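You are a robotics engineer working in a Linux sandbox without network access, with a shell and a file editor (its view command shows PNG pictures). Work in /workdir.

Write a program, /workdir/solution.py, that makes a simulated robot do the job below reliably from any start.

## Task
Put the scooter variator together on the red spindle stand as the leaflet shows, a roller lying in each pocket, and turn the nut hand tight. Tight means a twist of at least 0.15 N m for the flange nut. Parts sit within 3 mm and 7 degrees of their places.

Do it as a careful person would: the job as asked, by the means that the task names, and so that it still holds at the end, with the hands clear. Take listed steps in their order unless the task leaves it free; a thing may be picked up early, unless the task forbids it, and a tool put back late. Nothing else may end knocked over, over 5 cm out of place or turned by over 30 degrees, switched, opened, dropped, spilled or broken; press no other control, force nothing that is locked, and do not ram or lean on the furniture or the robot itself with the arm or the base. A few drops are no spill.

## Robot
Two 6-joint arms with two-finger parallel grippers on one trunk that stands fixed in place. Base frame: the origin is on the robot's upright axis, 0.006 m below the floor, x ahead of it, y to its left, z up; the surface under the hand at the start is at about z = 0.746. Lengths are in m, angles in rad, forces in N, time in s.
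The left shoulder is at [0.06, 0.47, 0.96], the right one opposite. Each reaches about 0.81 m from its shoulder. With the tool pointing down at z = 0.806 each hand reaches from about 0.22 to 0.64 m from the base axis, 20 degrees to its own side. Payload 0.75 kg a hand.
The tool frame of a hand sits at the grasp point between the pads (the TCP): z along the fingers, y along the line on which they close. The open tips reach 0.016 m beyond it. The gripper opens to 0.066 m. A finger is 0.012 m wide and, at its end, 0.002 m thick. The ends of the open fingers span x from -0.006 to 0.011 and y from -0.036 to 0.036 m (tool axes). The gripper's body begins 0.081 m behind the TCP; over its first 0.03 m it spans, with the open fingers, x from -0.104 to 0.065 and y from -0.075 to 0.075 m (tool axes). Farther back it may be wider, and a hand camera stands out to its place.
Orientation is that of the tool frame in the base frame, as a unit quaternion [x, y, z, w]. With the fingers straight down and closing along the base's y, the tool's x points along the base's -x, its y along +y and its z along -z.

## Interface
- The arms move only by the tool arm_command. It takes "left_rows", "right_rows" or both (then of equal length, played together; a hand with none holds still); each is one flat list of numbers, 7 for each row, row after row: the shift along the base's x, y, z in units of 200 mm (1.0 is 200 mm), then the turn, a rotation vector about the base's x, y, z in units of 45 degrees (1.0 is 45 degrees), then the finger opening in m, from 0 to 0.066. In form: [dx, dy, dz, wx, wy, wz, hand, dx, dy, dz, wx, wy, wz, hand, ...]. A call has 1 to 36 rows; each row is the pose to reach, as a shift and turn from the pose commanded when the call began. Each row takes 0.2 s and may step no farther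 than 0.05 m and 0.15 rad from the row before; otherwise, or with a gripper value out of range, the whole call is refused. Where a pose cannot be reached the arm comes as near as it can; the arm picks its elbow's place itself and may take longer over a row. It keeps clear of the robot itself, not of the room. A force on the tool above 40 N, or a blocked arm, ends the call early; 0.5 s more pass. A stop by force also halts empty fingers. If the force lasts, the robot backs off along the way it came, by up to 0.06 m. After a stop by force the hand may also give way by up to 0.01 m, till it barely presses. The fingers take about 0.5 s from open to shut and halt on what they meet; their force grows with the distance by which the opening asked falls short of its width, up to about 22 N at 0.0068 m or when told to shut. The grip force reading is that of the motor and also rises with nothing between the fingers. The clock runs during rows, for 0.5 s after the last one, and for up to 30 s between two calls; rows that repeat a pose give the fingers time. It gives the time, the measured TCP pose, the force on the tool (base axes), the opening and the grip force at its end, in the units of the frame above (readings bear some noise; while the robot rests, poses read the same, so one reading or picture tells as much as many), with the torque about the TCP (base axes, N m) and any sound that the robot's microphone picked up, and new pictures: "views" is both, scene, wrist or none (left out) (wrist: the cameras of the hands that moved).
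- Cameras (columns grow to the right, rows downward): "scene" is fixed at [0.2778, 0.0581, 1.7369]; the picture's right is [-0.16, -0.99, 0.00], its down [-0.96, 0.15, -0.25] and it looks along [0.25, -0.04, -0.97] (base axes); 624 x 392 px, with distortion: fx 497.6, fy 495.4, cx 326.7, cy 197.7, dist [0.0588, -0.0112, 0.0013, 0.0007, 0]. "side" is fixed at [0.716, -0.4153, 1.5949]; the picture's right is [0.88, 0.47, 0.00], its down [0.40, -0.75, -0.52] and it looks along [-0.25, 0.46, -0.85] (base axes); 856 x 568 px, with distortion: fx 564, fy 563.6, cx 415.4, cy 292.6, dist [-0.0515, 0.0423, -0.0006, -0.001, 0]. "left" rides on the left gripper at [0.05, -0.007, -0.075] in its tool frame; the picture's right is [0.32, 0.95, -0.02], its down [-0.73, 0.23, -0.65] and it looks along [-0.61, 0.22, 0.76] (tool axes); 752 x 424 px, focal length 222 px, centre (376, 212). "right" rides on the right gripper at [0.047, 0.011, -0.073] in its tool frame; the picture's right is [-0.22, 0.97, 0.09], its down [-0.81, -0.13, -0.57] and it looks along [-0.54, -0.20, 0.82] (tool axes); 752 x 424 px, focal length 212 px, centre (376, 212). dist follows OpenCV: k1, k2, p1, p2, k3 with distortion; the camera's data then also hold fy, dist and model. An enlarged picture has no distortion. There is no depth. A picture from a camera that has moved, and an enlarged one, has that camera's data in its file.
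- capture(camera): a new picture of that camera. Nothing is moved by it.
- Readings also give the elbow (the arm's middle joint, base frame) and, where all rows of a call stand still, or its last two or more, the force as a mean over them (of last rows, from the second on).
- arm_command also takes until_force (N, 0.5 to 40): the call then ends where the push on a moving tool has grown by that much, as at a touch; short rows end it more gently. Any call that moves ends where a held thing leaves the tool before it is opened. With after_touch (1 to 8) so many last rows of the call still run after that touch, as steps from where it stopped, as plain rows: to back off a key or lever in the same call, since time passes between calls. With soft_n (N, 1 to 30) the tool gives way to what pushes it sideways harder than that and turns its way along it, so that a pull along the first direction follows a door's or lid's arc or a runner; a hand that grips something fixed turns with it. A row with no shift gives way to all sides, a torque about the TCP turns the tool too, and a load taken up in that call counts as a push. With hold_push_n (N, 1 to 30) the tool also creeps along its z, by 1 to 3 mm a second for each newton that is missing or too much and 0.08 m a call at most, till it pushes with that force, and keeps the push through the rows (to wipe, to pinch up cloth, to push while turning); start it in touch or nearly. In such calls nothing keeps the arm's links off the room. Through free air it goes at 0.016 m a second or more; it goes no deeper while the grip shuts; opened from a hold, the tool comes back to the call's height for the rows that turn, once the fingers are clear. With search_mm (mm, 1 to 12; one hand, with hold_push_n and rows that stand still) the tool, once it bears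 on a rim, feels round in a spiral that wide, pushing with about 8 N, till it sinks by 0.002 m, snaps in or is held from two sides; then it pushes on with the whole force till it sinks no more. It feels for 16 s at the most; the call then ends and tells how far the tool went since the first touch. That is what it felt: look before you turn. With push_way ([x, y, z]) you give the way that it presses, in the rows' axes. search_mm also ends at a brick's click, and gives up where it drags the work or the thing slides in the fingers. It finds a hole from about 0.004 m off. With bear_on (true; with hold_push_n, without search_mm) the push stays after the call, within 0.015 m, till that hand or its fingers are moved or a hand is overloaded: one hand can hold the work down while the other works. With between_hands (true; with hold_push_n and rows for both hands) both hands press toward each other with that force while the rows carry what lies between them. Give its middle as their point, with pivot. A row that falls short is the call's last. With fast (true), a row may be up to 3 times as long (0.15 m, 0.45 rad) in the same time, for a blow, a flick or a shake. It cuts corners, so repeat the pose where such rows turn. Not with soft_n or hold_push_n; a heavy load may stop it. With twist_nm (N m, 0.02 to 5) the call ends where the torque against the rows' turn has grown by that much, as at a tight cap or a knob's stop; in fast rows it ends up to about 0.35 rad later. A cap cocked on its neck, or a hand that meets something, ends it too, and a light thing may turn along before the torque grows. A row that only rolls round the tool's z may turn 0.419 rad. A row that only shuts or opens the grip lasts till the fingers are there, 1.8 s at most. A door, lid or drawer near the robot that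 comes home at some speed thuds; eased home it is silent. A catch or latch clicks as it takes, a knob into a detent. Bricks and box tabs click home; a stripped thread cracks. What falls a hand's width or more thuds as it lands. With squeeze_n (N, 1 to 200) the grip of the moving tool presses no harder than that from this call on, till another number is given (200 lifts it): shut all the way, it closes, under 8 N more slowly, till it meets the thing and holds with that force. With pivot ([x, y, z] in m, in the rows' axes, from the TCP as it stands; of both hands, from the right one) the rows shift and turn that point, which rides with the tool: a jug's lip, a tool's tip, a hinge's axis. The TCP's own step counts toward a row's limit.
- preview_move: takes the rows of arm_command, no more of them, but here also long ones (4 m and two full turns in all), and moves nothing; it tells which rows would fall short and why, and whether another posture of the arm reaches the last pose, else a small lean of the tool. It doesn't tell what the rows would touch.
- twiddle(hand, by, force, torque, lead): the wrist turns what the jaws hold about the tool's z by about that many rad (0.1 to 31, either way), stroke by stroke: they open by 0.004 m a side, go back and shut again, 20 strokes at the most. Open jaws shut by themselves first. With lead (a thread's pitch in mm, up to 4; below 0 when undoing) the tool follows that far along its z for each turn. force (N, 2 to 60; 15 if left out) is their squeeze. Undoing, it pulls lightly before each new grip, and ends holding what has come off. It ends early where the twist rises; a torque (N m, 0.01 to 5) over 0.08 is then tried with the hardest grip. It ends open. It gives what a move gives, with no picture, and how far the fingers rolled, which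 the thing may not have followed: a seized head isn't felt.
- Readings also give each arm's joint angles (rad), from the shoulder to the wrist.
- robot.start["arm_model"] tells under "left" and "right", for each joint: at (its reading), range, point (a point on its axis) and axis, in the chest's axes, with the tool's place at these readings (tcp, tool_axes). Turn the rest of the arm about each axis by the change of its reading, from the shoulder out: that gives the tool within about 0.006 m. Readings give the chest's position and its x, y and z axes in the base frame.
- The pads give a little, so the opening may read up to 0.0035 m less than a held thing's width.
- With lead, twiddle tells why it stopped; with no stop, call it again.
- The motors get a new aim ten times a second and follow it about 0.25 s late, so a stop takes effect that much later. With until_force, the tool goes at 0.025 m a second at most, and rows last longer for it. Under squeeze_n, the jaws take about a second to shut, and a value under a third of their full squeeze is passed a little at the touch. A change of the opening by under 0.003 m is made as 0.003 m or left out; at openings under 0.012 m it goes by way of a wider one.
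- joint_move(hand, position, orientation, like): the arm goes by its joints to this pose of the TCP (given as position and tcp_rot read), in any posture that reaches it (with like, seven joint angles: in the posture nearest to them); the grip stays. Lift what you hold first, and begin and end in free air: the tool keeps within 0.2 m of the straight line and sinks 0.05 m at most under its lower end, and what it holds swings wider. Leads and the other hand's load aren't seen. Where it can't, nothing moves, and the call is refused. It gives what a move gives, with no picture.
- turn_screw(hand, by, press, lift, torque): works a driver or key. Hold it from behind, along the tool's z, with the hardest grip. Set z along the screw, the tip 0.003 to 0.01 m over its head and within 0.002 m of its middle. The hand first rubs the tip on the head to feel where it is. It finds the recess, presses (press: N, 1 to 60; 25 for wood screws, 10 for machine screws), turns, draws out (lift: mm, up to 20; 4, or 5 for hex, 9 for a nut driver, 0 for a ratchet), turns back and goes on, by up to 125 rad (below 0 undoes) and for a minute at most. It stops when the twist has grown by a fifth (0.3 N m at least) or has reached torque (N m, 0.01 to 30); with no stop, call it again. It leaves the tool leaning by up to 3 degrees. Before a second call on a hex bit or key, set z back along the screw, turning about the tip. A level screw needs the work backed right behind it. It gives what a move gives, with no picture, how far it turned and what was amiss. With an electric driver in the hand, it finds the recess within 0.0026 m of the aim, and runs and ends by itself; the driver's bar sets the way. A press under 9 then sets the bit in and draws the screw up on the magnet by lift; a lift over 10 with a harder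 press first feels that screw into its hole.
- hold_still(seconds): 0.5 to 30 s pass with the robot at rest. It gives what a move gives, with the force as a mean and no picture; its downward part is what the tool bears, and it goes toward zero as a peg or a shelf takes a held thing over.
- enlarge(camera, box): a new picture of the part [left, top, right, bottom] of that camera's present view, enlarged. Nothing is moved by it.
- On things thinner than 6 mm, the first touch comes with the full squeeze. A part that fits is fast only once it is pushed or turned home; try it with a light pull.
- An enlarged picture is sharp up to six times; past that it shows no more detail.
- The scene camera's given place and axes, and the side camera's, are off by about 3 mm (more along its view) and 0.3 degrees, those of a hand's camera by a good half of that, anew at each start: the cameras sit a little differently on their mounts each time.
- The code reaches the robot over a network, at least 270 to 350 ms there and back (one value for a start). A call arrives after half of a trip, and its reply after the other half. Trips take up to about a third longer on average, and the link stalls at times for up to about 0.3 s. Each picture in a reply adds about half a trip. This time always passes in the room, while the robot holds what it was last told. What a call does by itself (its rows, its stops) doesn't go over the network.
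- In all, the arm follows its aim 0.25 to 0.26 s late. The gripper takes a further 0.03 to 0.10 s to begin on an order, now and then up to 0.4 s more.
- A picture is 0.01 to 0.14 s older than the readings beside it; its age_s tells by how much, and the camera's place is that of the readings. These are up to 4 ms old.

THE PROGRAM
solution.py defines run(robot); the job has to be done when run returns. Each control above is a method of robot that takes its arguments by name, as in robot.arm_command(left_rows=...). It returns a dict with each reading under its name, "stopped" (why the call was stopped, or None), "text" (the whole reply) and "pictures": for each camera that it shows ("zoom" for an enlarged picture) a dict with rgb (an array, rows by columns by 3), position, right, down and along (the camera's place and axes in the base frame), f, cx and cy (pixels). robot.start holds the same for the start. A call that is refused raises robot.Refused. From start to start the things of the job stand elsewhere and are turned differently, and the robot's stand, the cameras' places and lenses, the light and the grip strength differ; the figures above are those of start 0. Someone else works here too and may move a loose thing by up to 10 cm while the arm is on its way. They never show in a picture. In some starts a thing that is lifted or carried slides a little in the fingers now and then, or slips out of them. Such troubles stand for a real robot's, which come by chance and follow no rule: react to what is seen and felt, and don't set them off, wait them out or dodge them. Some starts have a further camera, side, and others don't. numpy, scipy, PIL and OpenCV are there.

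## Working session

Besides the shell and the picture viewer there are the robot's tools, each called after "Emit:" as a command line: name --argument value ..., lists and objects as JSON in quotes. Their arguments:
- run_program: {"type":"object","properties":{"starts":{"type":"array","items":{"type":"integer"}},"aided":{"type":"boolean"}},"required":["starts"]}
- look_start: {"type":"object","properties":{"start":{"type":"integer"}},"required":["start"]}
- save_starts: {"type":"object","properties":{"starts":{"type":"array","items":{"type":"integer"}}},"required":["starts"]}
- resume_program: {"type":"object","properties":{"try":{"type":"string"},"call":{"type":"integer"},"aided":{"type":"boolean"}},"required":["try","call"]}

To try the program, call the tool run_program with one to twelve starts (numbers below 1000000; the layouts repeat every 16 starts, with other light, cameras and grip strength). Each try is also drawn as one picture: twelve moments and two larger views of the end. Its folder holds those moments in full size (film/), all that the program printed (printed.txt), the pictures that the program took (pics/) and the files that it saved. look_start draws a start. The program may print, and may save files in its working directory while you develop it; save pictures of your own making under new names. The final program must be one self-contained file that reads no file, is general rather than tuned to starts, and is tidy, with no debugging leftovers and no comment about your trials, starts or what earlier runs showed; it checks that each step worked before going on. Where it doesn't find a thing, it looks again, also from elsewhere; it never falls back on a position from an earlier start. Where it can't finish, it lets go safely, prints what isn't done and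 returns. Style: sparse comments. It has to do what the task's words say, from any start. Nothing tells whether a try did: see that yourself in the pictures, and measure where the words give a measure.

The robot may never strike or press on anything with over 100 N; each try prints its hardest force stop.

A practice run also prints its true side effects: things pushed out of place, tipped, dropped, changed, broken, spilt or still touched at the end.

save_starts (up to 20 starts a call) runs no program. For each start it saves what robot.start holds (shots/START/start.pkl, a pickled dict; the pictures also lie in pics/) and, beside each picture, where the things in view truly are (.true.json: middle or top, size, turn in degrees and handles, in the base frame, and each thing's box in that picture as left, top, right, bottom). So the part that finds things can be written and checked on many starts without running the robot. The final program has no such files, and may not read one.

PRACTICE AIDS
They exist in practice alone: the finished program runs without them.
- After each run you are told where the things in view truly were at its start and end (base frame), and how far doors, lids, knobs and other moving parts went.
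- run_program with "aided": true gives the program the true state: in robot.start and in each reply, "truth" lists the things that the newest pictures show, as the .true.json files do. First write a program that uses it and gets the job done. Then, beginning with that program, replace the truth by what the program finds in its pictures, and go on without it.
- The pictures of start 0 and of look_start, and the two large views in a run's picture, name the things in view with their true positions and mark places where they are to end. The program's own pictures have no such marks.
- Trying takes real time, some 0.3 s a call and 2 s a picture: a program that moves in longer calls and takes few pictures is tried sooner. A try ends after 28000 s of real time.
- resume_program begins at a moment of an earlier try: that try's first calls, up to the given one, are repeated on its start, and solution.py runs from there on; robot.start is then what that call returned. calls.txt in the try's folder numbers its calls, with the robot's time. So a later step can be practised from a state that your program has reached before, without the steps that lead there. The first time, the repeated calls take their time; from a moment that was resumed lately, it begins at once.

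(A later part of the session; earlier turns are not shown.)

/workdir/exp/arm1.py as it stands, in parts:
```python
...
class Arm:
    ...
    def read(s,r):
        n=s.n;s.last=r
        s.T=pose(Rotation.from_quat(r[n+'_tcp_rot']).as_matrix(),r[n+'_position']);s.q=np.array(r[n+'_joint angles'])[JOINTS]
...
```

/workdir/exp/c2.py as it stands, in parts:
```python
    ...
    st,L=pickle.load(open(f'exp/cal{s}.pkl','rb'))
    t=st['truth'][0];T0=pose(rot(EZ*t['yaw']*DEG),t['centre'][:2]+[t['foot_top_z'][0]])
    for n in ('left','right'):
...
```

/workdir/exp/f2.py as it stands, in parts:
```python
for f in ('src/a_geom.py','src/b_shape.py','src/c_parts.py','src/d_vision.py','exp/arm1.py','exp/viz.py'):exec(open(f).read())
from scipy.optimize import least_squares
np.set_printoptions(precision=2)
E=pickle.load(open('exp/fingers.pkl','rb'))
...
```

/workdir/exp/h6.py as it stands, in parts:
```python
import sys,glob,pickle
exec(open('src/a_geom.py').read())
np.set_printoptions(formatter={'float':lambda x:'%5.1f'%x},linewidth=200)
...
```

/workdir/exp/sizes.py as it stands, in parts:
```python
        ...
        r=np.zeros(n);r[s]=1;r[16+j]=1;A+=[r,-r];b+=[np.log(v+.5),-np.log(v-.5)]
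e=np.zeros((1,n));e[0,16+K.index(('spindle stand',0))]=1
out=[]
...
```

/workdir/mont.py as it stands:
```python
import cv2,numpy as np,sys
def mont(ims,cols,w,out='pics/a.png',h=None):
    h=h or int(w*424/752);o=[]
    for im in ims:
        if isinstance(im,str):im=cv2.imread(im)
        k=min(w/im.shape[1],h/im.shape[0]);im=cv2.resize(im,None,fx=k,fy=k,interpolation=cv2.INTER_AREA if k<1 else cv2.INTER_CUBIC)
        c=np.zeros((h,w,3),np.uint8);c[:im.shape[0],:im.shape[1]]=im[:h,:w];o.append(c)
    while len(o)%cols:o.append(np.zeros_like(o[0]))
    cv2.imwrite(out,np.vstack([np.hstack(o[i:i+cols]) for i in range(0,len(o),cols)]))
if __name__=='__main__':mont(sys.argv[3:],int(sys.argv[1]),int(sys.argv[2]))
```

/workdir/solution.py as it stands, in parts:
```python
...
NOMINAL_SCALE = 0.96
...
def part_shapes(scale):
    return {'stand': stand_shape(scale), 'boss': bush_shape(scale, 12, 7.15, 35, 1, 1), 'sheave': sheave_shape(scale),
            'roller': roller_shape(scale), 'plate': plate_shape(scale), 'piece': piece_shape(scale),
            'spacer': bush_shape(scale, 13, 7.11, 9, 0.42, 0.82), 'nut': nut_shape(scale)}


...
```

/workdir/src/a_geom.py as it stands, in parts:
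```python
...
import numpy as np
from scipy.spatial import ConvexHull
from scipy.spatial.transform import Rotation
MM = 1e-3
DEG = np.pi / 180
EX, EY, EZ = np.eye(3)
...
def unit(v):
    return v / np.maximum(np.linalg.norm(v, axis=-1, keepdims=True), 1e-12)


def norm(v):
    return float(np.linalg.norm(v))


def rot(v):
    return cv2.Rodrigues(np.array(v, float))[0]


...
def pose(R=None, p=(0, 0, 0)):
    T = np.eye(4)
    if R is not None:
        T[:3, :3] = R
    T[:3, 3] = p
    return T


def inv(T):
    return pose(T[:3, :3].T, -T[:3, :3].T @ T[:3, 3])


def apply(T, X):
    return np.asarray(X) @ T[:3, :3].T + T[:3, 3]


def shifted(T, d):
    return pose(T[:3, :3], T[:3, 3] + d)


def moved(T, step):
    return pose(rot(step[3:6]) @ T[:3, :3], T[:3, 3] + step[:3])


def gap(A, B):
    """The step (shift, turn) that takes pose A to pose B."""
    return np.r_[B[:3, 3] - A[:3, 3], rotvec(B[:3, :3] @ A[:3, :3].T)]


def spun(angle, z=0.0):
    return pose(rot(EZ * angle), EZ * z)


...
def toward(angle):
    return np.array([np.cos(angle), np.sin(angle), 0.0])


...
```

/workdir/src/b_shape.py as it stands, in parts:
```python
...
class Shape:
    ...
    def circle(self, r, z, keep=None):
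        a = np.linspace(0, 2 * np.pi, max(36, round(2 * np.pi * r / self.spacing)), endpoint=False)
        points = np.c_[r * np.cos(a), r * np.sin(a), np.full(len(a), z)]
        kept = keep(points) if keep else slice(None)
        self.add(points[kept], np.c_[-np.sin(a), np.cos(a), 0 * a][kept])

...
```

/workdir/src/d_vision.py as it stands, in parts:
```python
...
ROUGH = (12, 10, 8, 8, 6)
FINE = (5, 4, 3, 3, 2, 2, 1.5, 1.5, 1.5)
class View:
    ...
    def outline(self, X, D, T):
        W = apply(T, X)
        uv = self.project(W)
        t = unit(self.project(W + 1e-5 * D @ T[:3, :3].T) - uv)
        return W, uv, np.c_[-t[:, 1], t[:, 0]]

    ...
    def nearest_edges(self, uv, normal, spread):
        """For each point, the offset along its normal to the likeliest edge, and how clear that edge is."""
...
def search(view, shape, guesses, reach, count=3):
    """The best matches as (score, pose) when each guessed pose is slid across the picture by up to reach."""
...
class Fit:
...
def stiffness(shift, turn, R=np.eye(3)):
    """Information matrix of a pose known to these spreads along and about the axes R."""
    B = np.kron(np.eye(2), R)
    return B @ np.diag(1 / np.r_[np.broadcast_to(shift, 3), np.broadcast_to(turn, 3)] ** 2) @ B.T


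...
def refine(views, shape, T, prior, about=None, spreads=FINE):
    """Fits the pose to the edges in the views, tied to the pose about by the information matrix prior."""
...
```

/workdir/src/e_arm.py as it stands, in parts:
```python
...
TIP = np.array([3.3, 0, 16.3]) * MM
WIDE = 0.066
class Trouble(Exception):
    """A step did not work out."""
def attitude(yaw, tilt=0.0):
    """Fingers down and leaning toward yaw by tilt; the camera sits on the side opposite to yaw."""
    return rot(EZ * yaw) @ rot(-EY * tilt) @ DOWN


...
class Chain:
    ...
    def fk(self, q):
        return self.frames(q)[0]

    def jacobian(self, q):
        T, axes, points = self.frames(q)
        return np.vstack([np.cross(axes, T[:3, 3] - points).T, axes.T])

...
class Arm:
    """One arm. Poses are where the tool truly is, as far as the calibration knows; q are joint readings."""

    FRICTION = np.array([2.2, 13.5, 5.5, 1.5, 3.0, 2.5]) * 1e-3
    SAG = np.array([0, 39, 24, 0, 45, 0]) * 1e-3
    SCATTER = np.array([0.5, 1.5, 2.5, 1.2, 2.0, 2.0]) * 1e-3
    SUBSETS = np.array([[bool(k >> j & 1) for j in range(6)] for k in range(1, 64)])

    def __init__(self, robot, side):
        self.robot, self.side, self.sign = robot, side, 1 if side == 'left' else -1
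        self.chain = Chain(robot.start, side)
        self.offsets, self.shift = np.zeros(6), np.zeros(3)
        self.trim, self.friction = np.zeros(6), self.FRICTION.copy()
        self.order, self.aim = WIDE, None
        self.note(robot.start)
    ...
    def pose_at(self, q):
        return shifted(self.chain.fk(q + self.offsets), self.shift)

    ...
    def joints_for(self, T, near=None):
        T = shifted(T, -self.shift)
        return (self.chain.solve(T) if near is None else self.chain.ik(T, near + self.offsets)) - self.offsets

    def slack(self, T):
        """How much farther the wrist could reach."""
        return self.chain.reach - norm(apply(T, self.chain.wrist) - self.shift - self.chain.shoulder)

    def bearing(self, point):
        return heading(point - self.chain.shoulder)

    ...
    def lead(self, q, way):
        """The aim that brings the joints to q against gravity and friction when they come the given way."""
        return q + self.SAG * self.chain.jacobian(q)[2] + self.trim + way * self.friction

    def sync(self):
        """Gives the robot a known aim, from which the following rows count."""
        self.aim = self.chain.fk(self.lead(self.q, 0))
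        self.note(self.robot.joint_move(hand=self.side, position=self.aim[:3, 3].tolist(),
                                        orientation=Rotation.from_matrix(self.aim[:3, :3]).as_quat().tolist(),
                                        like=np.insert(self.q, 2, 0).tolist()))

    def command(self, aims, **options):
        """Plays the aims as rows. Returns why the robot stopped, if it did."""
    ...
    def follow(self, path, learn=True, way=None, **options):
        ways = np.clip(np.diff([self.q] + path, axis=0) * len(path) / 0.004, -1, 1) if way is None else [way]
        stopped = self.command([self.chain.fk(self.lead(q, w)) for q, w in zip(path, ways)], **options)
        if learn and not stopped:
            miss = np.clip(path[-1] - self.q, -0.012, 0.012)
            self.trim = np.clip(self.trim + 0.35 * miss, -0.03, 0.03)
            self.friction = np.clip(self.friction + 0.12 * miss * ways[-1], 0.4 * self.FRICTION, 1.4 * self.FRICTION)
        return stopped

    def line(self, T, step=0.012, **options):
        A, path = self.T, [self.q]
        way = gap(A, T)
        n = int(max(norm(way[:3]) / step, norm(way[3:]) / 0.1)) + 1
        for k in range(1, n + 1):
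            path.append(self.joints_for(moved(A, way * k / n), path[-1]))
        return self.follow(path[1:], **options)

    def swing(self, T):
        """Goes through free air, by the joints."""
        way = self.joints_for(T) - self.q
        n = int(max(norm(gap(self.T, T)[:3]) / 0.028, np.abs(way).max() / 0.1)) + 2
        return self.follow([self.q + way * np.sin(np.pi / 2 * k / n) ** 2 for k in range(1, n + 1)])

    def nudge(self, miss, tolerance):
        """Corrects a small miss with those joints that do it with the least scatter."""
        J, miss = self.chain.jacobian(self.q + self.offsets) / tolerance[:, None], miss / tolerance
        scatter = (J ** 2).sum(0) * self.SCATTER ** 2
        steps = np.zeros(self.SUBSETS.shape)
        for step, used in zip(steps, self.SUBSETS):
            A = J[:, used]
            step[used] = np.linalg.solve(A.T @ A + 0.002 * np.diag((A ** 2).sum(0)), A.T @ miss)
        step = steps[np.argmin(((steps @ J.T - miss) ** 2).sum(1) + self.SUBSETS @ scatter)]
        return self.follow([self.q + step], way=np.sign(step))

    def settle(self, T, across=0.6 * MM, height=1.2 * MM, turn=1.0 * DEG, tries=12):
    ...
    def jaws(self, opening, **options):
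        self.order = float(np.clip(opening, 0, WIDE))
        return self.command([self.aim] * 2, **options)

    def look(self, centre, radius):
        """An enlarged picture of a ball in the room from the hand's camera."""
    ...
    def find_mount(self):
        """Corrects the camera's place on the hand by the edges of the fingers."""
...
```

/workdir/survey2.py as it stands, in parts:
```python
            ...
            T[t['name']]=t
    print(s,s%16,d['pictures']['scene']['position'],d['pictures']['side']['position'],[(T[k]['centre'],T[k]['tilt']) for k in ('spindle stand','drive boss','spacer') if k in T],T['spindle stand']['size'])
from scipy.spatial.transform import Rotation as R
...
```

```bash
cd /workdir && cat > exp/h7.py <<'EOF'
import sys,glob,pickle;sys.path.insert(0,'.')
for f in ('a_geom','b_shape','c_parts','d_vision','e_arm'):exec(open(f'src/{f}.py').read())
from mont import mont
D=[]
for k,f in enumerate(sorted(glob.glob(f'runs/{sys.argv[1]}_*/log.pkl'))):
    st,L=pickle.load(open(f,'rb'));K=Chain(st,'left');L=[e for e in L if e[0]=='f']
    for p,e in zip(L,L[1:]):
        if e[5] is not None:D.append((e[4]-e[1]-Arm.SAG*K.jacobian(e[1])[2],e[3]-e[1],e[4]-p[4]))
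u,g,da=map(np.array,zip(*D));ims=[]
for x in (u,da):
  for j in range(6):
    im=np.full((260,260,3),255,np.uint8);R=[.01,.03,.02,.012,.02,.012][j]
    for t in np.arange(-.1,.1,.005):
        k=int(130+t/R*130);c=(230,230,230) if abs(t)>1e-6 else (120,120,120);cv2.line(im,(0,k),(260,k),c);cv2.line(im,(k,0),(k,260),c)
    for a,b in zip(x[:,j],g[:,j]):cv2.circle(im,(int(130+a/R*130),int(130-b/R*130)),1,(255,0,0),-1)
    ims.append(im)
mont(ims,6,260,h=260)
np.set_printoptions(precision=2,suppress=True,linewidth=200)
for j in range(6):
    A=np.c_[u,da];c=np.linalg.lstsq(A,g[:,j],rcond=None)[0];print(j,c,(g[:,j]-A@c).std()*1e3)
EOF
python3 exp/h7.py 011
```

```text
0 [ 0.11  0.    0.   -0.04  0.   -0.    0.06  0.   -0.    0.06 -0.   -0.01] 0.6111418686913129
1 [ 0.05  0.14  0.02  0.01 -0.02  0.03 -0.31 -0.02  0.03 -0.07  0.07 -0.06] 2.1219386349181506
2 [-0.04  0.    0.23 -0.07  0.1   0.09  0.03  0.04 -0.28  0.09 -0.19 -0.04] 3.318240485309441
3 [-0.06  0.01  0.01  0.53 -0.03  0.03  0.01 -0.01  0.09 -0.09  0.06 -0.02] 1.8048122610756157
4 [ 0.08 -0.02  0.17 -0.07  0.68 -0.09  0.08 -0.07  0.07  0.07  0.06  0.15] 4.048647160908859
5 [-0.3   0.01 -0.02 -0.07  0.04  0.56 -0.02 -0.   -0.1   0.12 -0.08  0.07] 2.203401903532468
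```

View /workdir/pics/a.png

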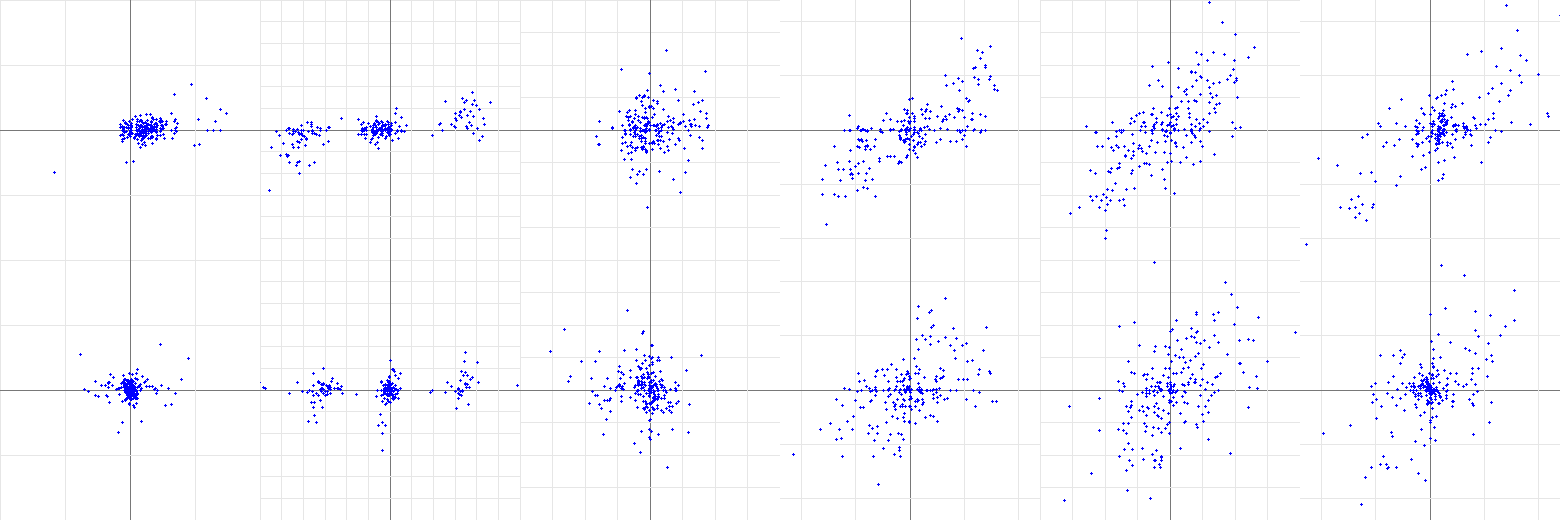

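```bash
cd /workdir && python3 - <<'EOF'
s=open('src/e_arm.py').read()
s=s.replace("return self.follow([self.q + step], way=np.sign(step))","return self.follow([self.q + step], way=np.clip(step / self.BREAKAWAY, -1, 1))")
s=s.replace("    SUBSETS =","    BREAKAWAY = np.array([0.5, 0.5, 3, 3, 8, 6]) * 1e-3\n    SUBSETS =")
s=s.replace("self.trim + 0.35 * miss","self.trim + 0.25 * miss")
s=s.replace("FRICTION = np.array([2.2, 13.5, 5.5, 1.5, 3.0, 2.5])","FRICTION = np.array([2.4, 14.5, 5.5, 1.7, 2.5, 1.8])")
open('src/e_arm.py','w').write(s)
s=open('src/a_geom.py').read()
s=s.replace("from scipy.spatial import ConvexHull","from scipy.optimize import least_squares\nfrom scipy.spatial import ConvexHull")
open('src/a_geom.py','w').write(s)
s=open('src/b_shape.py').read()
s+='''
    def distance(self, X):
        """A lower bound of how far the points keep from this shape's solids."""
        return min((X / self.k @ planes[:, :3].T + planes[:, 3]).max(1).min() for planes in self.hulls) * self.k


class Group:
    """Several shapes, each with its pose, seen as one."""

    def __init__(self, members):
        self.members = members
        shape, T = members[0]
        self.centre, self.radius = apply(T, shape.centre), shape.radius

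    def hides(self, X, eye, but=None):
        hidden = np.zeros(len(X), bool)
        for i, (shape, T) in enumerate(self.members):
            if i != but:
                hidden[~hidden] = shape.hides(apply(inv(T), X[~hidden]), apply(inv(T), eye))
        return hidden

    def edges(self, eye):
        found = []
        for i, (shape, T) in enumerate(self.members):
            X, D = shape.edges(apply(inv(T), eye))
            X, D = apply(T, X), D @ T[:3, :3].T
            shown = ~self.hides(X, eye, i)
            found.append((X[shown], D[shown]))
        return tuple(map(np.vstack, zip(*found)))
'''
open('src/b_shape.py','w').write(s)
s=open('src/d_vision.py').read()
s+='''

def locate(view, shape, guesses, reach, prior, tries=4):
    """The best fit within reach of any of the guessed poses."""
    fits = [refine([view], shape, T, prior, T, ROUGH + FINE) for _, T in search(view, shape, guesses, reach, 2)[:tries]]
    return max(fits, key=lambda fit: fit.score, default=Fit(guesses[0]))
'''
open('src/d_vision.py','w').write(s)
EOF
cat > src/h_job.py <<'EOF'


# ---------------------------------------------------------------- the job

class Part:
    def __init__(self, kind, T):
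        self.kind, self.T, self.seat = kind, T, None


class Job:
    def __init__(self, robot):
        self.robot = robot
        self.arms = [Arm(robot, 'left'), Arm(robot, 'right')]
        self.rescale(NOMINAL_SCALE)
        self.parts, self.stand, self.table = [], None, None
        self.sightings, self.stand_places = [], []

    def rescale(self, scale):
        self.scale, self.k, self.shapes = scale, scale * MM, part_shapes(scale)

    def park(self, arm):
        self.travel(arm, pose(attitude(-arm.sign * 45 * DEG), [0.22, arm.sign * 0.30, 1.0]))

    def raised(self, arm, T):
        T = shifted(T, EZ * max(0, self.table + 0.17 - T[2, 3]))
        while arm.slack(T) < 0.02:
            T = shifted(T, -0.003 * toward(arm.bearing(T[:3, 3])))
        return T

    def travel(self, arm, T):
        if arm.T[2, 3] < self.table + 0.16:
            arm.line(self.raised(arm, arm.T), 0.02)
        arm.swing(self.raised(arm, T))
        if norm(gap(arm.T, T)[:3]) > 0.01:
            arm.line(T, 0.016)

    def facing(self, arm, point, distance, turn=0.0, tilt=0.0):
        while True:
            R = attitude(arm.bearing(point), tilt) @ rot(EZ * turn)
            T = pose(R, point - R @ (TIP + EZ * distance))
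            if arm.slack(T) > 0.025:
                return T
            tilt += 3 * DEG
            if tilt > 65 * DEG:
                raise Trouble('a place to look at is out of reach')

    def sight_stand(self, arm, distance, turn=0.0, tilt=0.0):
        shape = self.shapes['stand']
        centre = apply(self.stand, (0, 0, 0.03))
        self.travel(arm, self.facing(arm, centre, distance, turn, tilt))
        first = not any(seen[0] is arm for seen in self.sightings)
        view = arm.look(centre, 0.1 if first else 0.085)
        guesses = [self.stand @ spun(a * DEG, z) for a in (-8, -4, 0, 4, 8) for z in (-0.01, 0, 0.01)]
        fit = locate(view, shape, guesses, 0.1 if first else 0.03, stiffness(0.03, 5 * DEG))
        if fit.score < 0.55:
            raise Trouble('the stand is not where it was')
        seen = inv(view.T) @ fit.T
        seen[:3, 3] /= self.scale
        self.sightings.append((arm, arm.q, seen, len(self.stand_places) - 1))
        self.calibrate()

    def calibrate(self):
        """Fits the joints' offsets, the parts' scale and the stand's places to all sightings of the stand."""
        def take(x):
            for arm, own in zip(self.arms, x[1:19].reshape(2, 9)):
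                arm.offsets, arm.shift = own[:6] * [0.7, 0.7, 0.7, 2.5, 2.5, 4] * DEG, own[6:] * 5 * MM
            places = [moved(T, np.r_[own[:2] * spread, 0, 0, 0, own[2] * spread / 0.2])
                      for (T, spread), own in zip(self.stand_places, x[19:].reshape(-1, 3))]
            return NOMINAL_SCALE + 0.025 * x[0], places

        def misses(x):
            scale, places = take(x)
            gaps = [gap(places[i], arm.pose_at(q) @ arm.mount @ pose(seen[:3, :3], seen[:3, 3] * scale))
                    for arm, q, seen, i in self.sightings]
            return np.r_[np.ravel(gaps / np.repeat([0.5 * MM, 0.2 * DEG], 3)), x]

        result = least_squares(misses, np.zeros(19 + 3 * len(self.stand_places)), method='lm', xtol=1e-3, ftol=1e-3)
        scale, places = take(result.x)
        self.rescale(scale)
        self.stand = places[-1]
        return result

    def drag(self, arm, goal):
        k = self.k
        point = apply(self.stand, (0, 0, 36 * k))
        T = self.facing(arm, point, 0)
        self.travel(arm, shifted(T, -T[:3, 2] * 0.09))
        arm.order = 0.04
        arm.line(shifted(T, -T[:3, 2] * 0.02))
        arm.line(T, 0.005)
        arm.settle(T, 1.5 * MM, 2 * MM, 2 * DEG)
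        arm.jaws(0)
        start = arm.T
        way = np.r_[goal[:2] - point[:2], 0]
        self.haul(arm, way)
        self.stand = shifted(self.stand, np.r_[gap(start, arm.T)[:2], 0])
        self.stand_places.append((self.stand, 0.1))
        arm.jaws(WIDE)
        arm.line(shifted(arm.T, -arm.T[:3, 2] * 0.09))

    def haul(self, arm, way):
        start, along, pull = arm.T, unit(way), unit(way) * 5
        for _ in range(60):
            done = gap(start, arm.T)[:3] @ along
            if done > norm(way) - 0.004:
                break
            goal = shifted(start, along * min(done + 0.02, norm(way)))
            q = arm.joints_for(goal, arm.q)
            give = arm.chain.jacobian(q)[:3].T @ pull / [43, 265, 227, 78, 37, 10.4]
            aim = arm.chain.fk(arm.lead(q, np.clip((q - arm.q) / 0.004, -1, 1)) + give)
            stopped = arm.command([moved(arm.aim, gap(arm.aim, aim) * j / 4) for j in range(1, 5)])
            miss = gap(arm.T, goal)
            trace('haul', done * 1e3, pull, miss * 1e3, arm.reply[arm.side + '_force'], arm.opening)
            if stopped:
                break
            pull = pull + miss[:3] * [120, 120, 300]
        arm.follow([arm.q], False)
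EOF
cat > exp/dbg.py <<'EOF'


# ---------------------------------------------------------------- development only
import pickle,time,traceback,os,resource
np.set_printoptions(precision=1,suppress=True,linewidth=200)
TR=open('trace.txt','w');NP=[0];NC=[0];CLOCK=[0]
def trace(*a):
    print('%d'%NC[0],*[('%.4g'%x if isinstance(x,float) else x) for x in a],file=TR,flush=True)
def overlay(view,items,text,crop=True):
    im=np.ascontiguousarray(view.rgb[...,::-1]);U=[]
    for S,T in items:
        X,D=view.shown(S,T)
        if not len(X):continue
        _,uv,n=view.outline(X,D,T);U.append(uv);off,cl=view.nearest_edges(uv,n,1.5)
        for u,o,c in zip(uv,off,cl):cv2.circle(im,tuple(np.rint(u*16).astype(int).tolist()),16,(0,255,0) if c>.3 and abs(o)<1.5 else (0,0,255),-1,cv2.LINE_AA,4)
    NP[0]+=1;text='%d %s'%(NC[0],text)
    cv2.putText(im,text,(5,24),0,.8,(0,0,0),5);cv2.putText(im,text,(5,24),0,.8,(0,255,255),2)
    cv2.imwrite('o%04d_%03d.jpg'%(NC[0],NP[0]),im,[cv2.IMWRITE_JPEG_QUALITY,85])
JOB=[None]
def kind_of(S):return next((k for k,v in JOB[0].shapes.items() if v is S),'group')
_locate=locate
def locate(view,shape,guesses,*a,**k):
    t=time.process_time();f=_locate(view,shape,guesses,*a,**k)
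    g=gap(guesses[len(guesses)//2],f.T)
    trace('  locate',kind_of(shape),'%.2f'%f.score,f.count,f.T[:3,3]*1e3,'d',g[:3]*1e3,g[3:]/DEG,'%.1fs'%(time.process_time()-t))
    overlay(view,[(shape,f.T)],'%s %.2f'%(kind_of(shape),f.score));return f
class Spy:
    def __init__(s,r):s.r=r;s.start=r.start;s.Refused=r.Refused;s.truth=r.start.get('truth')
    def __getattr__(s,n):
        def call(**k):
            try:r=getattr(s.r,n)(**k)
            except s.Refused as e:trace('REFUSED',n,e);raise
            NC[0]+=1
            if r.get('truth'):s.truth=r['truth']
            extra=[l for l in r['text'].split('\n') if not l.startswith(('time','left_','right_','chest','left joints','right joints','truth'))]
            if extra and n not in('enlarge','capture'):trace('   >',n,' | '.join(extra)[:400])
            return r
        return call
def true_parts(job,truth):
    names={'spindle stand':'stand','drive boss':'boss','sliding sheave':'sheave','blue roller':'roller','ramp plate':'plate','slide piece':'piece','spacer':'spacer','flange nut':'nut'}
    out=[]
    for t in truth:
        k=names.get(t['name'])
        if not k:continue
        R=rot(EZ*(t['yaw']+(30 if k in('sheave','plate') else 0))*DEG)
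        if t['tilt']>60:R=R@rot(EX*90*DEG)
        S=job.shapes[k];c=np.array(t['centre'])
        T=pose(R,c-R@S.centre)
        if k=='stand':T[2,3]=t['foot_top_z'][0]
        out.append(Part(k,T))
    return out
def run(robot):
    t0=time.time()
    try:
        JOB[0]=Job(Spy(robot));main(JOB[0])
    except Exception:
        trace(traceback.format_exc());print(traceback.format_exc()[-400:])
    print('real %.0f cpu %.0f mem %.0f'%(time.time()-t0,time.process_time(),resource.getrusage(0).ru_maxrss/1e3))
EOF
cat src/*.py exp/dbg.py - > solution.py <<'EOF'
def main(job):
    P=true_parts(job,job.robot.truth)
    job.stand=P[0].T;job.table=job.stand[2,3];job.parts=P[1:];job.stand_places=[(job.stand,.004)]
    for a in job.arms:a.sync();job.park(a)
    a=min(job.arms,key=lambda a:norm(a.chain.shoulder-job.stand[:3,3]))
    def rep():
        r=job.calibrate();trace('cal',job.scale,[(x.offsets/DEG,x.shift*1e3) for x in job.arms],job.stand[:3,3]*1e3,'\n',r.fun[:6*len(job.sightings)].reshape(-1,6))
    for x in job.arms:
        x.jaws(.035);trace(x.find_mount(),gap(x.given_mount,x.mount)*1e3);x.order=WIDE
    job.sight_stand(a,.17);job.sight_stand(a,.10);rep()
    job.drag(a,np.array([.33,0]))
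    for x in sorted(job.arms,key=lambda x:x is not a):
        for d,t,tl in((.16,0,0),(.10,-90,0),(.10,90,0),(.12,0,25),(.085,0,0)):job.sight_stand(x,d,t*DEG,tl*DEG)
        job.park(x)
    rep()
EOF
```

```text
(no output)
```

Emit:
run_program --starts '[0,1,3]' --aided true

```text
start 0: the program ran to its end; ended at 45 s after 28 calls; force stops 0; side effects: none; picture: runs/012_start0/film.png
truly, at the start (base frame, m): spindle stand middle [0.554, -0.003, 0.791], turned 8.0 degrees; drive boss middle [0.444, 0.138, 0.773], turned -46.0 degrees; sliding sheave middle [0.422, 0.268, 0.776], turned 57.0 degrees; blue roller middle [0.458, -0.163, 0.764], turned 92.0 degrees; blue roller middle [0.472, -0.254, 0.764], turned -107.0 degrees; blue roller middle [0.516, -0.163, 0.764], turned -102.0 degrees; blue roller middle [0.524, -0.216, 0.764], turned 99.0 degrees; blue roller middle [0.585, -0.164, 0.764], turned 91.0 degrees; blue roller middle [0.578, -0.218, 0.764], turned 70.0 degrees; ramp plate middle [0.658, 0.276, 0.76], turned 92.0 degrees; slide piece middle [0.576, -0.279, 0.763], turned 116.0 degrees; slide piece middle [0.435, -0.24, 0.763], turned -12.0 degrees; slide piece middle [0.504, -0.299, 0.763], turned 100.0 degrees; spacer middle [0.65, 0.152, 0.76], turned 145.0 degrees; flange nut middle [0.508, 0.1, 0.761], turned 154.0 degrees; roller board middle [0.522, -0.25, 0.752], turned -94.0 degrees
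truly, at the end (base frame, m): spindle stand middle [0.547, -0.005, 0.791], turned 7.0 degrees; drive boss middle [0.444, 0.138, 0.773], turned -46.0 degrees; sliding sheave middle [0.422, 0.268, 0.776], turned 57.0 degrees; blue roller middle [0.458, -0.163, 0.764], turned 92.0 degrees; blue roller middle [0.472, -0.254, 0.764], turned -107.0 degrees; blue roller middle [0.516, -0.163, 0.764], turned -102.0 degrees; blue roller middle [0.524, -0.216, 0.764], turned 99.0 degrees; blue roller middle [0.585, -0.164, 0.764], turned 91.0 degrees; blue roller middle [0.578, -0.218, 0.764], turned 70.0 degrees; ramp plate middle [0.658, 0.276, 0.76], turned 92.0 degrees; slide piece middle [0.576, -0.279, 0.763], turned 116.0 degrees; slide piece middle [0.435, -0.24, 0.763], turned -12.0 degrees; slide piece middle [0.504, -0.299, 0.763], turned 100.0 degrees; spacer middle [0.65, 0.152, 0.76], turned 145.0 degrees; flange nut middle [0.508, 0.1, 0.761], turned 154.0 degrees; sheave board middle [0.547, 0.188, 0.751], turned -90.0 degrees
le "solution.py", line 939, in main
    for d,t,tl in((.16,0,0),(.10,-90,0),(.10,90,0),(.12,0,25),(.085,0,0)):job.sight_stand(x,d,t*DEG,tl*DEG)
                                                                          ~~~~~~~~~~~~~~~^^^^^^^^^^^^^^^^^^
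  File "solution.py", line 807, in sight_stand
    raise Trouble('the stand is not where it was')
<run_path>.Trouble: the stand is not where it was

real 33 cpu 1 mem 132

start 1: the program ran to its end; ended at 43 s after 28 calls; force stops 0; side effects: none; picture: runs/012_start1/film.png
truly, at the start (base frame, m): spindle stand middle [0.502, 0.022, 0.781], turned -9.0 degrees; drive boss middle [0.585, 0.181, 0.762], turned -77.0 degrees; sliding sheave middle [0.41, 0.323, 0.763], turned 12.0 degrees; blue roller middle [0.421, -0.147, 0.754], turned -96.0 degrees; blue roller middle [0.412, -0.201, 0.754], turned -91.0 degrees; blue roller middle [0.495, -0.188, 0.754], turned -114.0 degrees; blue roller middle [0.468, -0.214, 0.754], turned -110.0 degrees; blue roller middle [0.536, -0.183, 0.754], turned -101.0 degrees; blue roller middle [0.5, -0.233, 0.754], turned 91.0 degrees; ramp plate middle [0.577, 0.303, 0.752], turned 129.0 degrees; slide piece middle [0.446, -0.318, 0.753], turned -35.0 degrees; slide piece middle [0.514, -0.331, 0.753], turned 10.0 degrees; slide piece middle [0.522, -0.15, 0.753], turned 126.0 degrees; spacer middle [0.429, 0.226, 0.749], turned -5.0 degrees; flange nut middle [0.494, 0.211, 0.75], turned -76.0 degrees; roller board middle [0.471, -0.246, 0.741], turned -101.0 degrees
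truly, at the end (base frame, m): spindle stand middle [0.483, 0.019, 0.781], turned -7.0 degrees; drive boss middle [0.585, 0.181, 0.762], turned -77.0 degrees; sliding sheave middle [0.41, 0.323, 0.763], turned 12.0 degrees; blue roller middle [0.421, -0.147, 0.754], turned -96.0 degrees; blue roller middle [0.412, -0.201, 0.754], turned -91.0 degrees; blue roller middle [0.495, -0.188, 0.754], turned -114.0 degrees; blue roller middle [0.468, -0.214, 0.754], turned -110.0 degrees; blue roller middle [0.536, -0.183, 0.754], turned -101.0 degrees; blue roller middle [0.5, -0.233, 0.754], turned 91.0 degrees; ramp plate middle [0.577, 0.303, 0.752], turned 129.0 degrees; slide piece middle [0.446, -0.318, 0.753], turned -35.0 degrees; slide piece middle [0.514, -0.331, 0.753], turned 10.0 degrees; slide piece middle [0.522, -0.15, 0.753], turned 126.0 degrees; spacer middle [0.429, 0.226, 0.749], turned -5.0 degrees; flange nut middle [0.494, 0.211, 0.75], turned -76.0 degrees; roller board middle [0.471, -0.246, 0.741], turned -101.0 degrees
le "solution.py", line 939, in main
    for d,t,tl in((.16,0,0),(.10,-90,0),(.10,90,0),(.12,0,25),(.085,0,0)):job.sight_stand(x,d,t*DEG,tl*DEG)
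                                                                          ~~~~~~~~~~~~~~~^^^^^^^^^^^^^^^^^^
  File "solution.py", line 807, in sight_stand
    raise Trouble('the stand is not where it was')
<run_path>.Trouble: the stand is not where it was

real 33 cpu 1 mem 131

start 3: the program ran to its end; ended at 135 s after 72 calls; force stops 0; side effects: none; picture: runs/012_start3/film.png
truly, at the start (base frame, m): spindle stand middle [0.513, 0.083, 0.779], turned -177.0 degrees; drive boss middle [0.634, 0.226, 0.759], turned -8.0 degrees; sliding sheave middle [0.458, 0.371, 0.765], turned 40.0 degrees; blue roller middle [0.496, -0.104, 0.751], turned 70.0 degrees; blue roller middle [0.463, -0.136, 0.751], turned 86.0 degrees; blue roller middle [0.528, -0.095, 0.751], turned -105.0 degrees; blue roller middle [0.531, -0.174, 0.751], turned -91.0 degrees; blue roller middle [0.591, -0.138, 0.751], turned 85.0 degrees; blue roller middle [0.564, -0.157, 0.751], turned -126.0 degrees; ramp plate middle [0.645, 0.375, 0.749], turned -150.0 degrees; slide piece middle [0.558, -0.279, 0.75], turned 162.0 degrees; slide piece middle [0.454, -0.188, 0.75], turned -12.0 degrees; slide piece middle [0.455, -0.069, 0.75], turned -57.0 degrees; spacer middle [0.449, 0.271, 0.747], turned -14.0 degrees; flange nut middle [0.537, 0.237, 0.748], turned -7.0 degrees; sheave board middle [0.539, 0.294, 0.738], turned -102.0 degrees
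truly, at the end (base frame, m): spindle stand middle [0.356, -0.008, 0.779], turned -172.0 degrees; drive boss middle [0.634, 0.226, 0.759], turned -8.0 degrees; sliding sheave middle [0.458, 0.371, 0.765], turned 40.0 degrees; blue roller middle [0.496, -0.104, 0.751], turned 70.0 degrees; blue roller middle [0.463, -0.136, 0.751], turned 86.0 degrees; blue roller middle [0.528, -0.095, 0.751], turned -105.0 degrees; blue roller middle [0.531, -0.174, 0.751], turned -91.0 degrees; blue roller middle [0.591, -0.138, 0.751], turned 85.0 degrees; blue roller middle [0.564, -0.157, 0.751], turned -126.0 degrees; ramp plate middle [0.645, 0.375, 0.749], turned -150.0 degrees; slide piece middle [0.558, -0.279, 0.75], turned 162.0 degrees; slide piece middle [0.454, -0.188, 0.75], turned -12.0 degrees; slide piece middle [0.455, -0.069, 0.75], turned -57.0 degrees; spacer middle [0.449, 0.271, 0.747], turned -14.0 degrees; flange nut middle [0.537, 0.237, 0.748], turned -7.0 degrees; yellow cloth middle [0.471, -0.48, 0.756], its own corners [[0.565, -0.535, 0.741], [0.54, -0.458, 0.735], [0.517, -0.379, 0.734], [0.396, -0.558, 0.734]], 24% lying open
real 108 cpu 4 mem 135
```

```bash
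cd /workdir && cat runs/012_start0/trace.txt; grep -v locate runs/012_start1/trace.txt | cut -c1-220
```

```text
6 True [ 3.1  0.  -1.9 -1.1  0.1 -1.4]
8 True [-0.9  1.  -0.3  1.9  0.2  0.8]
10   locate stand 0.73 456 [555.4  -3.1 746.1] d [ 1.4 -0.1  0.1] [-0.6 -1.3  1. ] 0.1s
13   locate stand 0.75 385 [553.   -2.4 746.2] d [0.2 0.5 0.2] [ 0.1 -0.1 -0. ] 0.1s
13 cal 0.9593 [(array([0., 0., 0., 0., 0., 0.]), array([0., 0., 0.])), (array([-0.3,  0.1, -0. ,  1. ,  0.4,  0.8]), array([ 1.9, -0.3,  2.1]))] [552.8  -2.8 746. ] 
 [[-0.3 -0.3 -0.1 -0.   0.1  0.1]
 [ 0.2  0.3  0.   0.2 -0.4 -0.1]]
21    > arm_command stopped in row 4 (right hand): the held thing left the tool; the commanded pose is now the measured one
21 haul 0 [-5.   0.1  0. ] [ 30.8 -23.2   5.2  13.7 -15.7 -53.5] [5.1, 4.6, 0.0] 0
28   locate stand 0.22 391 [520.2  -8.7 748.2] d [ 18.7 -29.8   2.2] [-3.1 -0.9 -0.4] 0.1s
28 Traceback (most recent call last):
  File "solution.py", line 923, in run
    JOB[0]=Job(Spy(robot));main(JOB[0])
                           ~~~~^^^^^^^^
  File "solution.py", line 939, in main
    for d,t,tl in((.16,0,0),(.10,-90,0),(.10,90,0),(.12,0,25),(.085,0,0)):job.sight_stand(x,d,t*DEG,tl*DEG)
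                                                                          ~~~~~~~~~~~~~~~^^^^^^^^^^^^^^^^^^
  File "solution.py", line 807, in sight_stand
    raise Trouble('the stand is not where it was')
<run_path>.Trouble: the stand is not where it was

6 True [ 1.4  0.  -2.7 -0.6 -0.9 -0.7]
8 True [-0.7  1.6  1.7  0.1  1.   1. ]
13 cal 0.9547 [(array([-0.2,  0.1, -0. ,  1.5, -0.3, -2.6]), array([0.1, 1.5, 0.6])), (array([0., 0., 0., 0., 0., 0.]), array([0., 0., 0.]))] [501.9  21.  735. ] 
 [[ 0.1  0.4 -0.1  0.1  0.   0. ]
 [-0.1 -0.4  0.1 -0.1 -0.  -0. ]]
20 haul 0 [-5.  -0.6  0. ] [ -8.   -9.    0.9  -6.2   4.6 -28.7] [21.4, -9.8, -2.8] 0.0131
21 haul 10.97 [-5.9 -1.7  0.3] [ -8.5 -10.2   1.1 -10.4   2.2 -23. ] [20.0, -5.3, -3.1] 0.013
22    > arm_command stopped in row 4 (left hand): the held thing left the tool; the commanded pose is now the measured one
22 haul 21.31 [-6.9 -2.9  0.6] [ 50.1  35.9   3.5  -2.6 -21.8  88.1] [-1.0, 1.1, 0.3] 0
28 Traceback (most recent call last):
  File "solution.py", line 923, in run
    JOB[0]=Job(Spy(robot));main(JOB[0])
                           ~~~~^^^^^^^^
  File "solution.py", line 939, in main
    for d,t,tl in((.16,0,0),(.10,-90,0),(.10,90,0),(.12,0,25),(.085,0,0)):job.sight_stand(x,d,t*DEG,tl*DEG)
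                                                                          ~~~~~~~~~~~~~~~^^^^^^^^^^^^^^^^^^
  File "solution.py", line 807, in sight_stand
    raise Trouble('the stand is not where it was')
<run_path>.Trouble: the stand is not where it was
```

```bash
cd /workdir && cat runs/012_start3/trace.txt | cut -c1-200; ls runs/012_start3/film
```

```text
6 True [ 2.3  1.7  1.1  2.8  1.  -3.7]
8 True [0.3 0.9 0.  1.5 0.7 0. ]
10   locate stand 0.79 398 [514.3  90.4 730.5] d [ 1.3  7.4 -2.5] [ 1.8 -0.4 -2. ] 0.1s
13   locate stand 0.82 389 [513.7  82.3 733.3] d [0.5 0.2 0.3] [-0.1 -0.  -0. ] 0.1s
13 cal 0.9551 [(array([-0.2,  0. , -0. ,  1.3, -0.9,  1.8]), array([-0.4,  1.4,  0.3])), (array([0., 0., 0., 0., 0., 0.]), array([0., 0., 0.]))] [513.2  82.1 733. ] 
 [[-0.4 -0.2 -0.1  0.3 -0.   0. ]
 [ 0.4  0.2  0.  -0.1 -0.1 -0. ]]
20 haul 0 [-4.6 -2.   0. ] [ -9.6  -9.2   1.1  -4.6   3.3 -13.7] [21.5, -7.2, -4.7] 0.0133
21 haul 7.456 [-5.7 -3.1  0.3] [-3.5 -5.8  1.8 -8.3  0.  -7.8] [20.1, -5.3, -4.3] 0.0133
22 haul 21.83 [-6.1 -3.8  0.9] [ -2.7  -3.3   2.7 -10.7   4.4 -10.4] [21.5, -4.8, -3.0] 0.0133
23 haul 38.05 [-6.5 -4.3  1.7] [ 5.   3.9  3.8 -6.1  2.1  6.4] [21.1, -7.4, -7.7] 0.0133
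24 haul 64.21 [-5.9 -3.8  2.8] [ 2.2  4.   4.3 -7.2 -0.7  7.8] [20.1, -7.5, -8.3] 0.0133
25 haul 87.83 [-5.6 -3.3  4.1] [ 3.9  3.9  5.  -9.8 -0.5 16.1] [17.3, -8.2, -11.3] 0.0133
26 haul 113 [-5.1 -2.8  5.6] [ 2.5  1.7  5.3 -5.4  5.2 11. ] [17.3, -11.2, -12.0] 0.0133
27 haul 135.9 [-4.8 -2.6  7.2] [ 5.5  4.8  5.1 -6.7  2.4 15.4] [14.4, -10.6, -16.5] 0.0131
28 haul 162.9 [-4.2 -2.   8.7] [ 2.1 -1.4  2.4 -7.8 -3.1 -6.3] [9.7, -4.4, -3.3] 0.0043
29    > arm_command stopped in row 1 (left hand): the held thing left the tool; the commanded pose is now the measured one
29 haul 184.3 [-3.9 -2.2  9.4] [-9.  -3.7 -3.9  7.9 -0.8 -3.9] [1.7, -3.5, 1.6] 0
35   locate stand 0.80 390 [355.9  -8.1 731.5] d [ 17.  -11.8  -1.5] [0.2 0.1 4.9] 0.1s
38   locate stand 0.82 373 [356.5  -8.9 731.7] d [ 0.7 -0.7 -1.3] [ 0.3 -0.   0. ] 0.1s
43   locate stand 0.79 358 [356.6  -7.9 731.8] d [ 0.5  0.4 -1.2] [0.1 0.1 0. ] 0.1s
47   locate stand 0.76 385 [357.1  -7.  732. ] d [ 1.  1. -1.] [-0.  -0.2  0. ] 0.1s
50   locate stand 0.82 368 [356.2  -8.2 732.4] d [ 0.1  0.  -0.6] [ 0.1 -0.1  0.1] 0.1s
54   locate stand 0.84 292 [361.2 -21.5 733.3] d [  5.1 -13.4   0.3] [-2.4 -0.3 -1.1] 0.1s
57   locate stand 0.84 348 [356.5  -7.2 732.7] d [-0.4  0.1 -0.3] [ 0.1  0.3 -0.1] 0.1s
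62   locate stand 0.83 348 [356.5  -7.5 733.2] d [-0.2 -0.3  0.2] [-0.3  0.1  0. ] 0.1s
66   locate stand 0.75 369 [357.2  -7.3 732.6] d [ 0.6 -0.3 -0.4] [ 0.4 -0.1 -0.1] 0.1s
70   locate stand 0.86 356 [356.5  -7.3 733.1] d [-0.3 -0.1  0.1] [-0.1 -0.1  0. ] 0.1s
72 cal 0.9565 [(array([-0.1,  0.1, -0.1,  1.3, -1. ,  2.4]), array([0.2, 3.1, 2. ])), (array([ 0.1,  0. , -0.1,  1.4, -1.7, -0.9]), array([-1.6, -2.5, -0.3]))] [356.8  -7.1 733. ] 
 [[-0.3 -0.3  2.3 -0.2 -0.2  0.1]
 [ 0.3  0.3  2.5 -0.5 -0.4 -0. ]
 [-0.8 -0.5 -0.8  0.9  0.  -0. ]
 [-0.1 -0.4 -0.8  1.2 -0.5 -0. ]
 [-0.5  0.1 -1.5  0.8  0.2  0.1]
 [ 1.1  0.8 -0.6 -0.7 -0.3 -0.4]
 [ 0.2 -0.  -1.1  0.6 -0.2  0.3]
 [ 0.5  0.4  0.3 -0.4 -0.5  0.1]
 [-0.4  0.5 -0.4  0.3  0.7 -0.2]
 [-0.4 -0.2  0.2 -1.6  0.2  0.1]
 [ 0.8 -0.4 -0.3  1.5 -0.6 -0.2]
 [-0.4 -0.2  0.2 -0.4 -0.3  0.2]]
00_0s.png
01_15s.png
02_21s.png
03_34s.png
04_46s.png
05_51s.png
06_69s.png
07_78s.png
08_91s.png
09_111s.png
10_121s.png
11_135s.png
```

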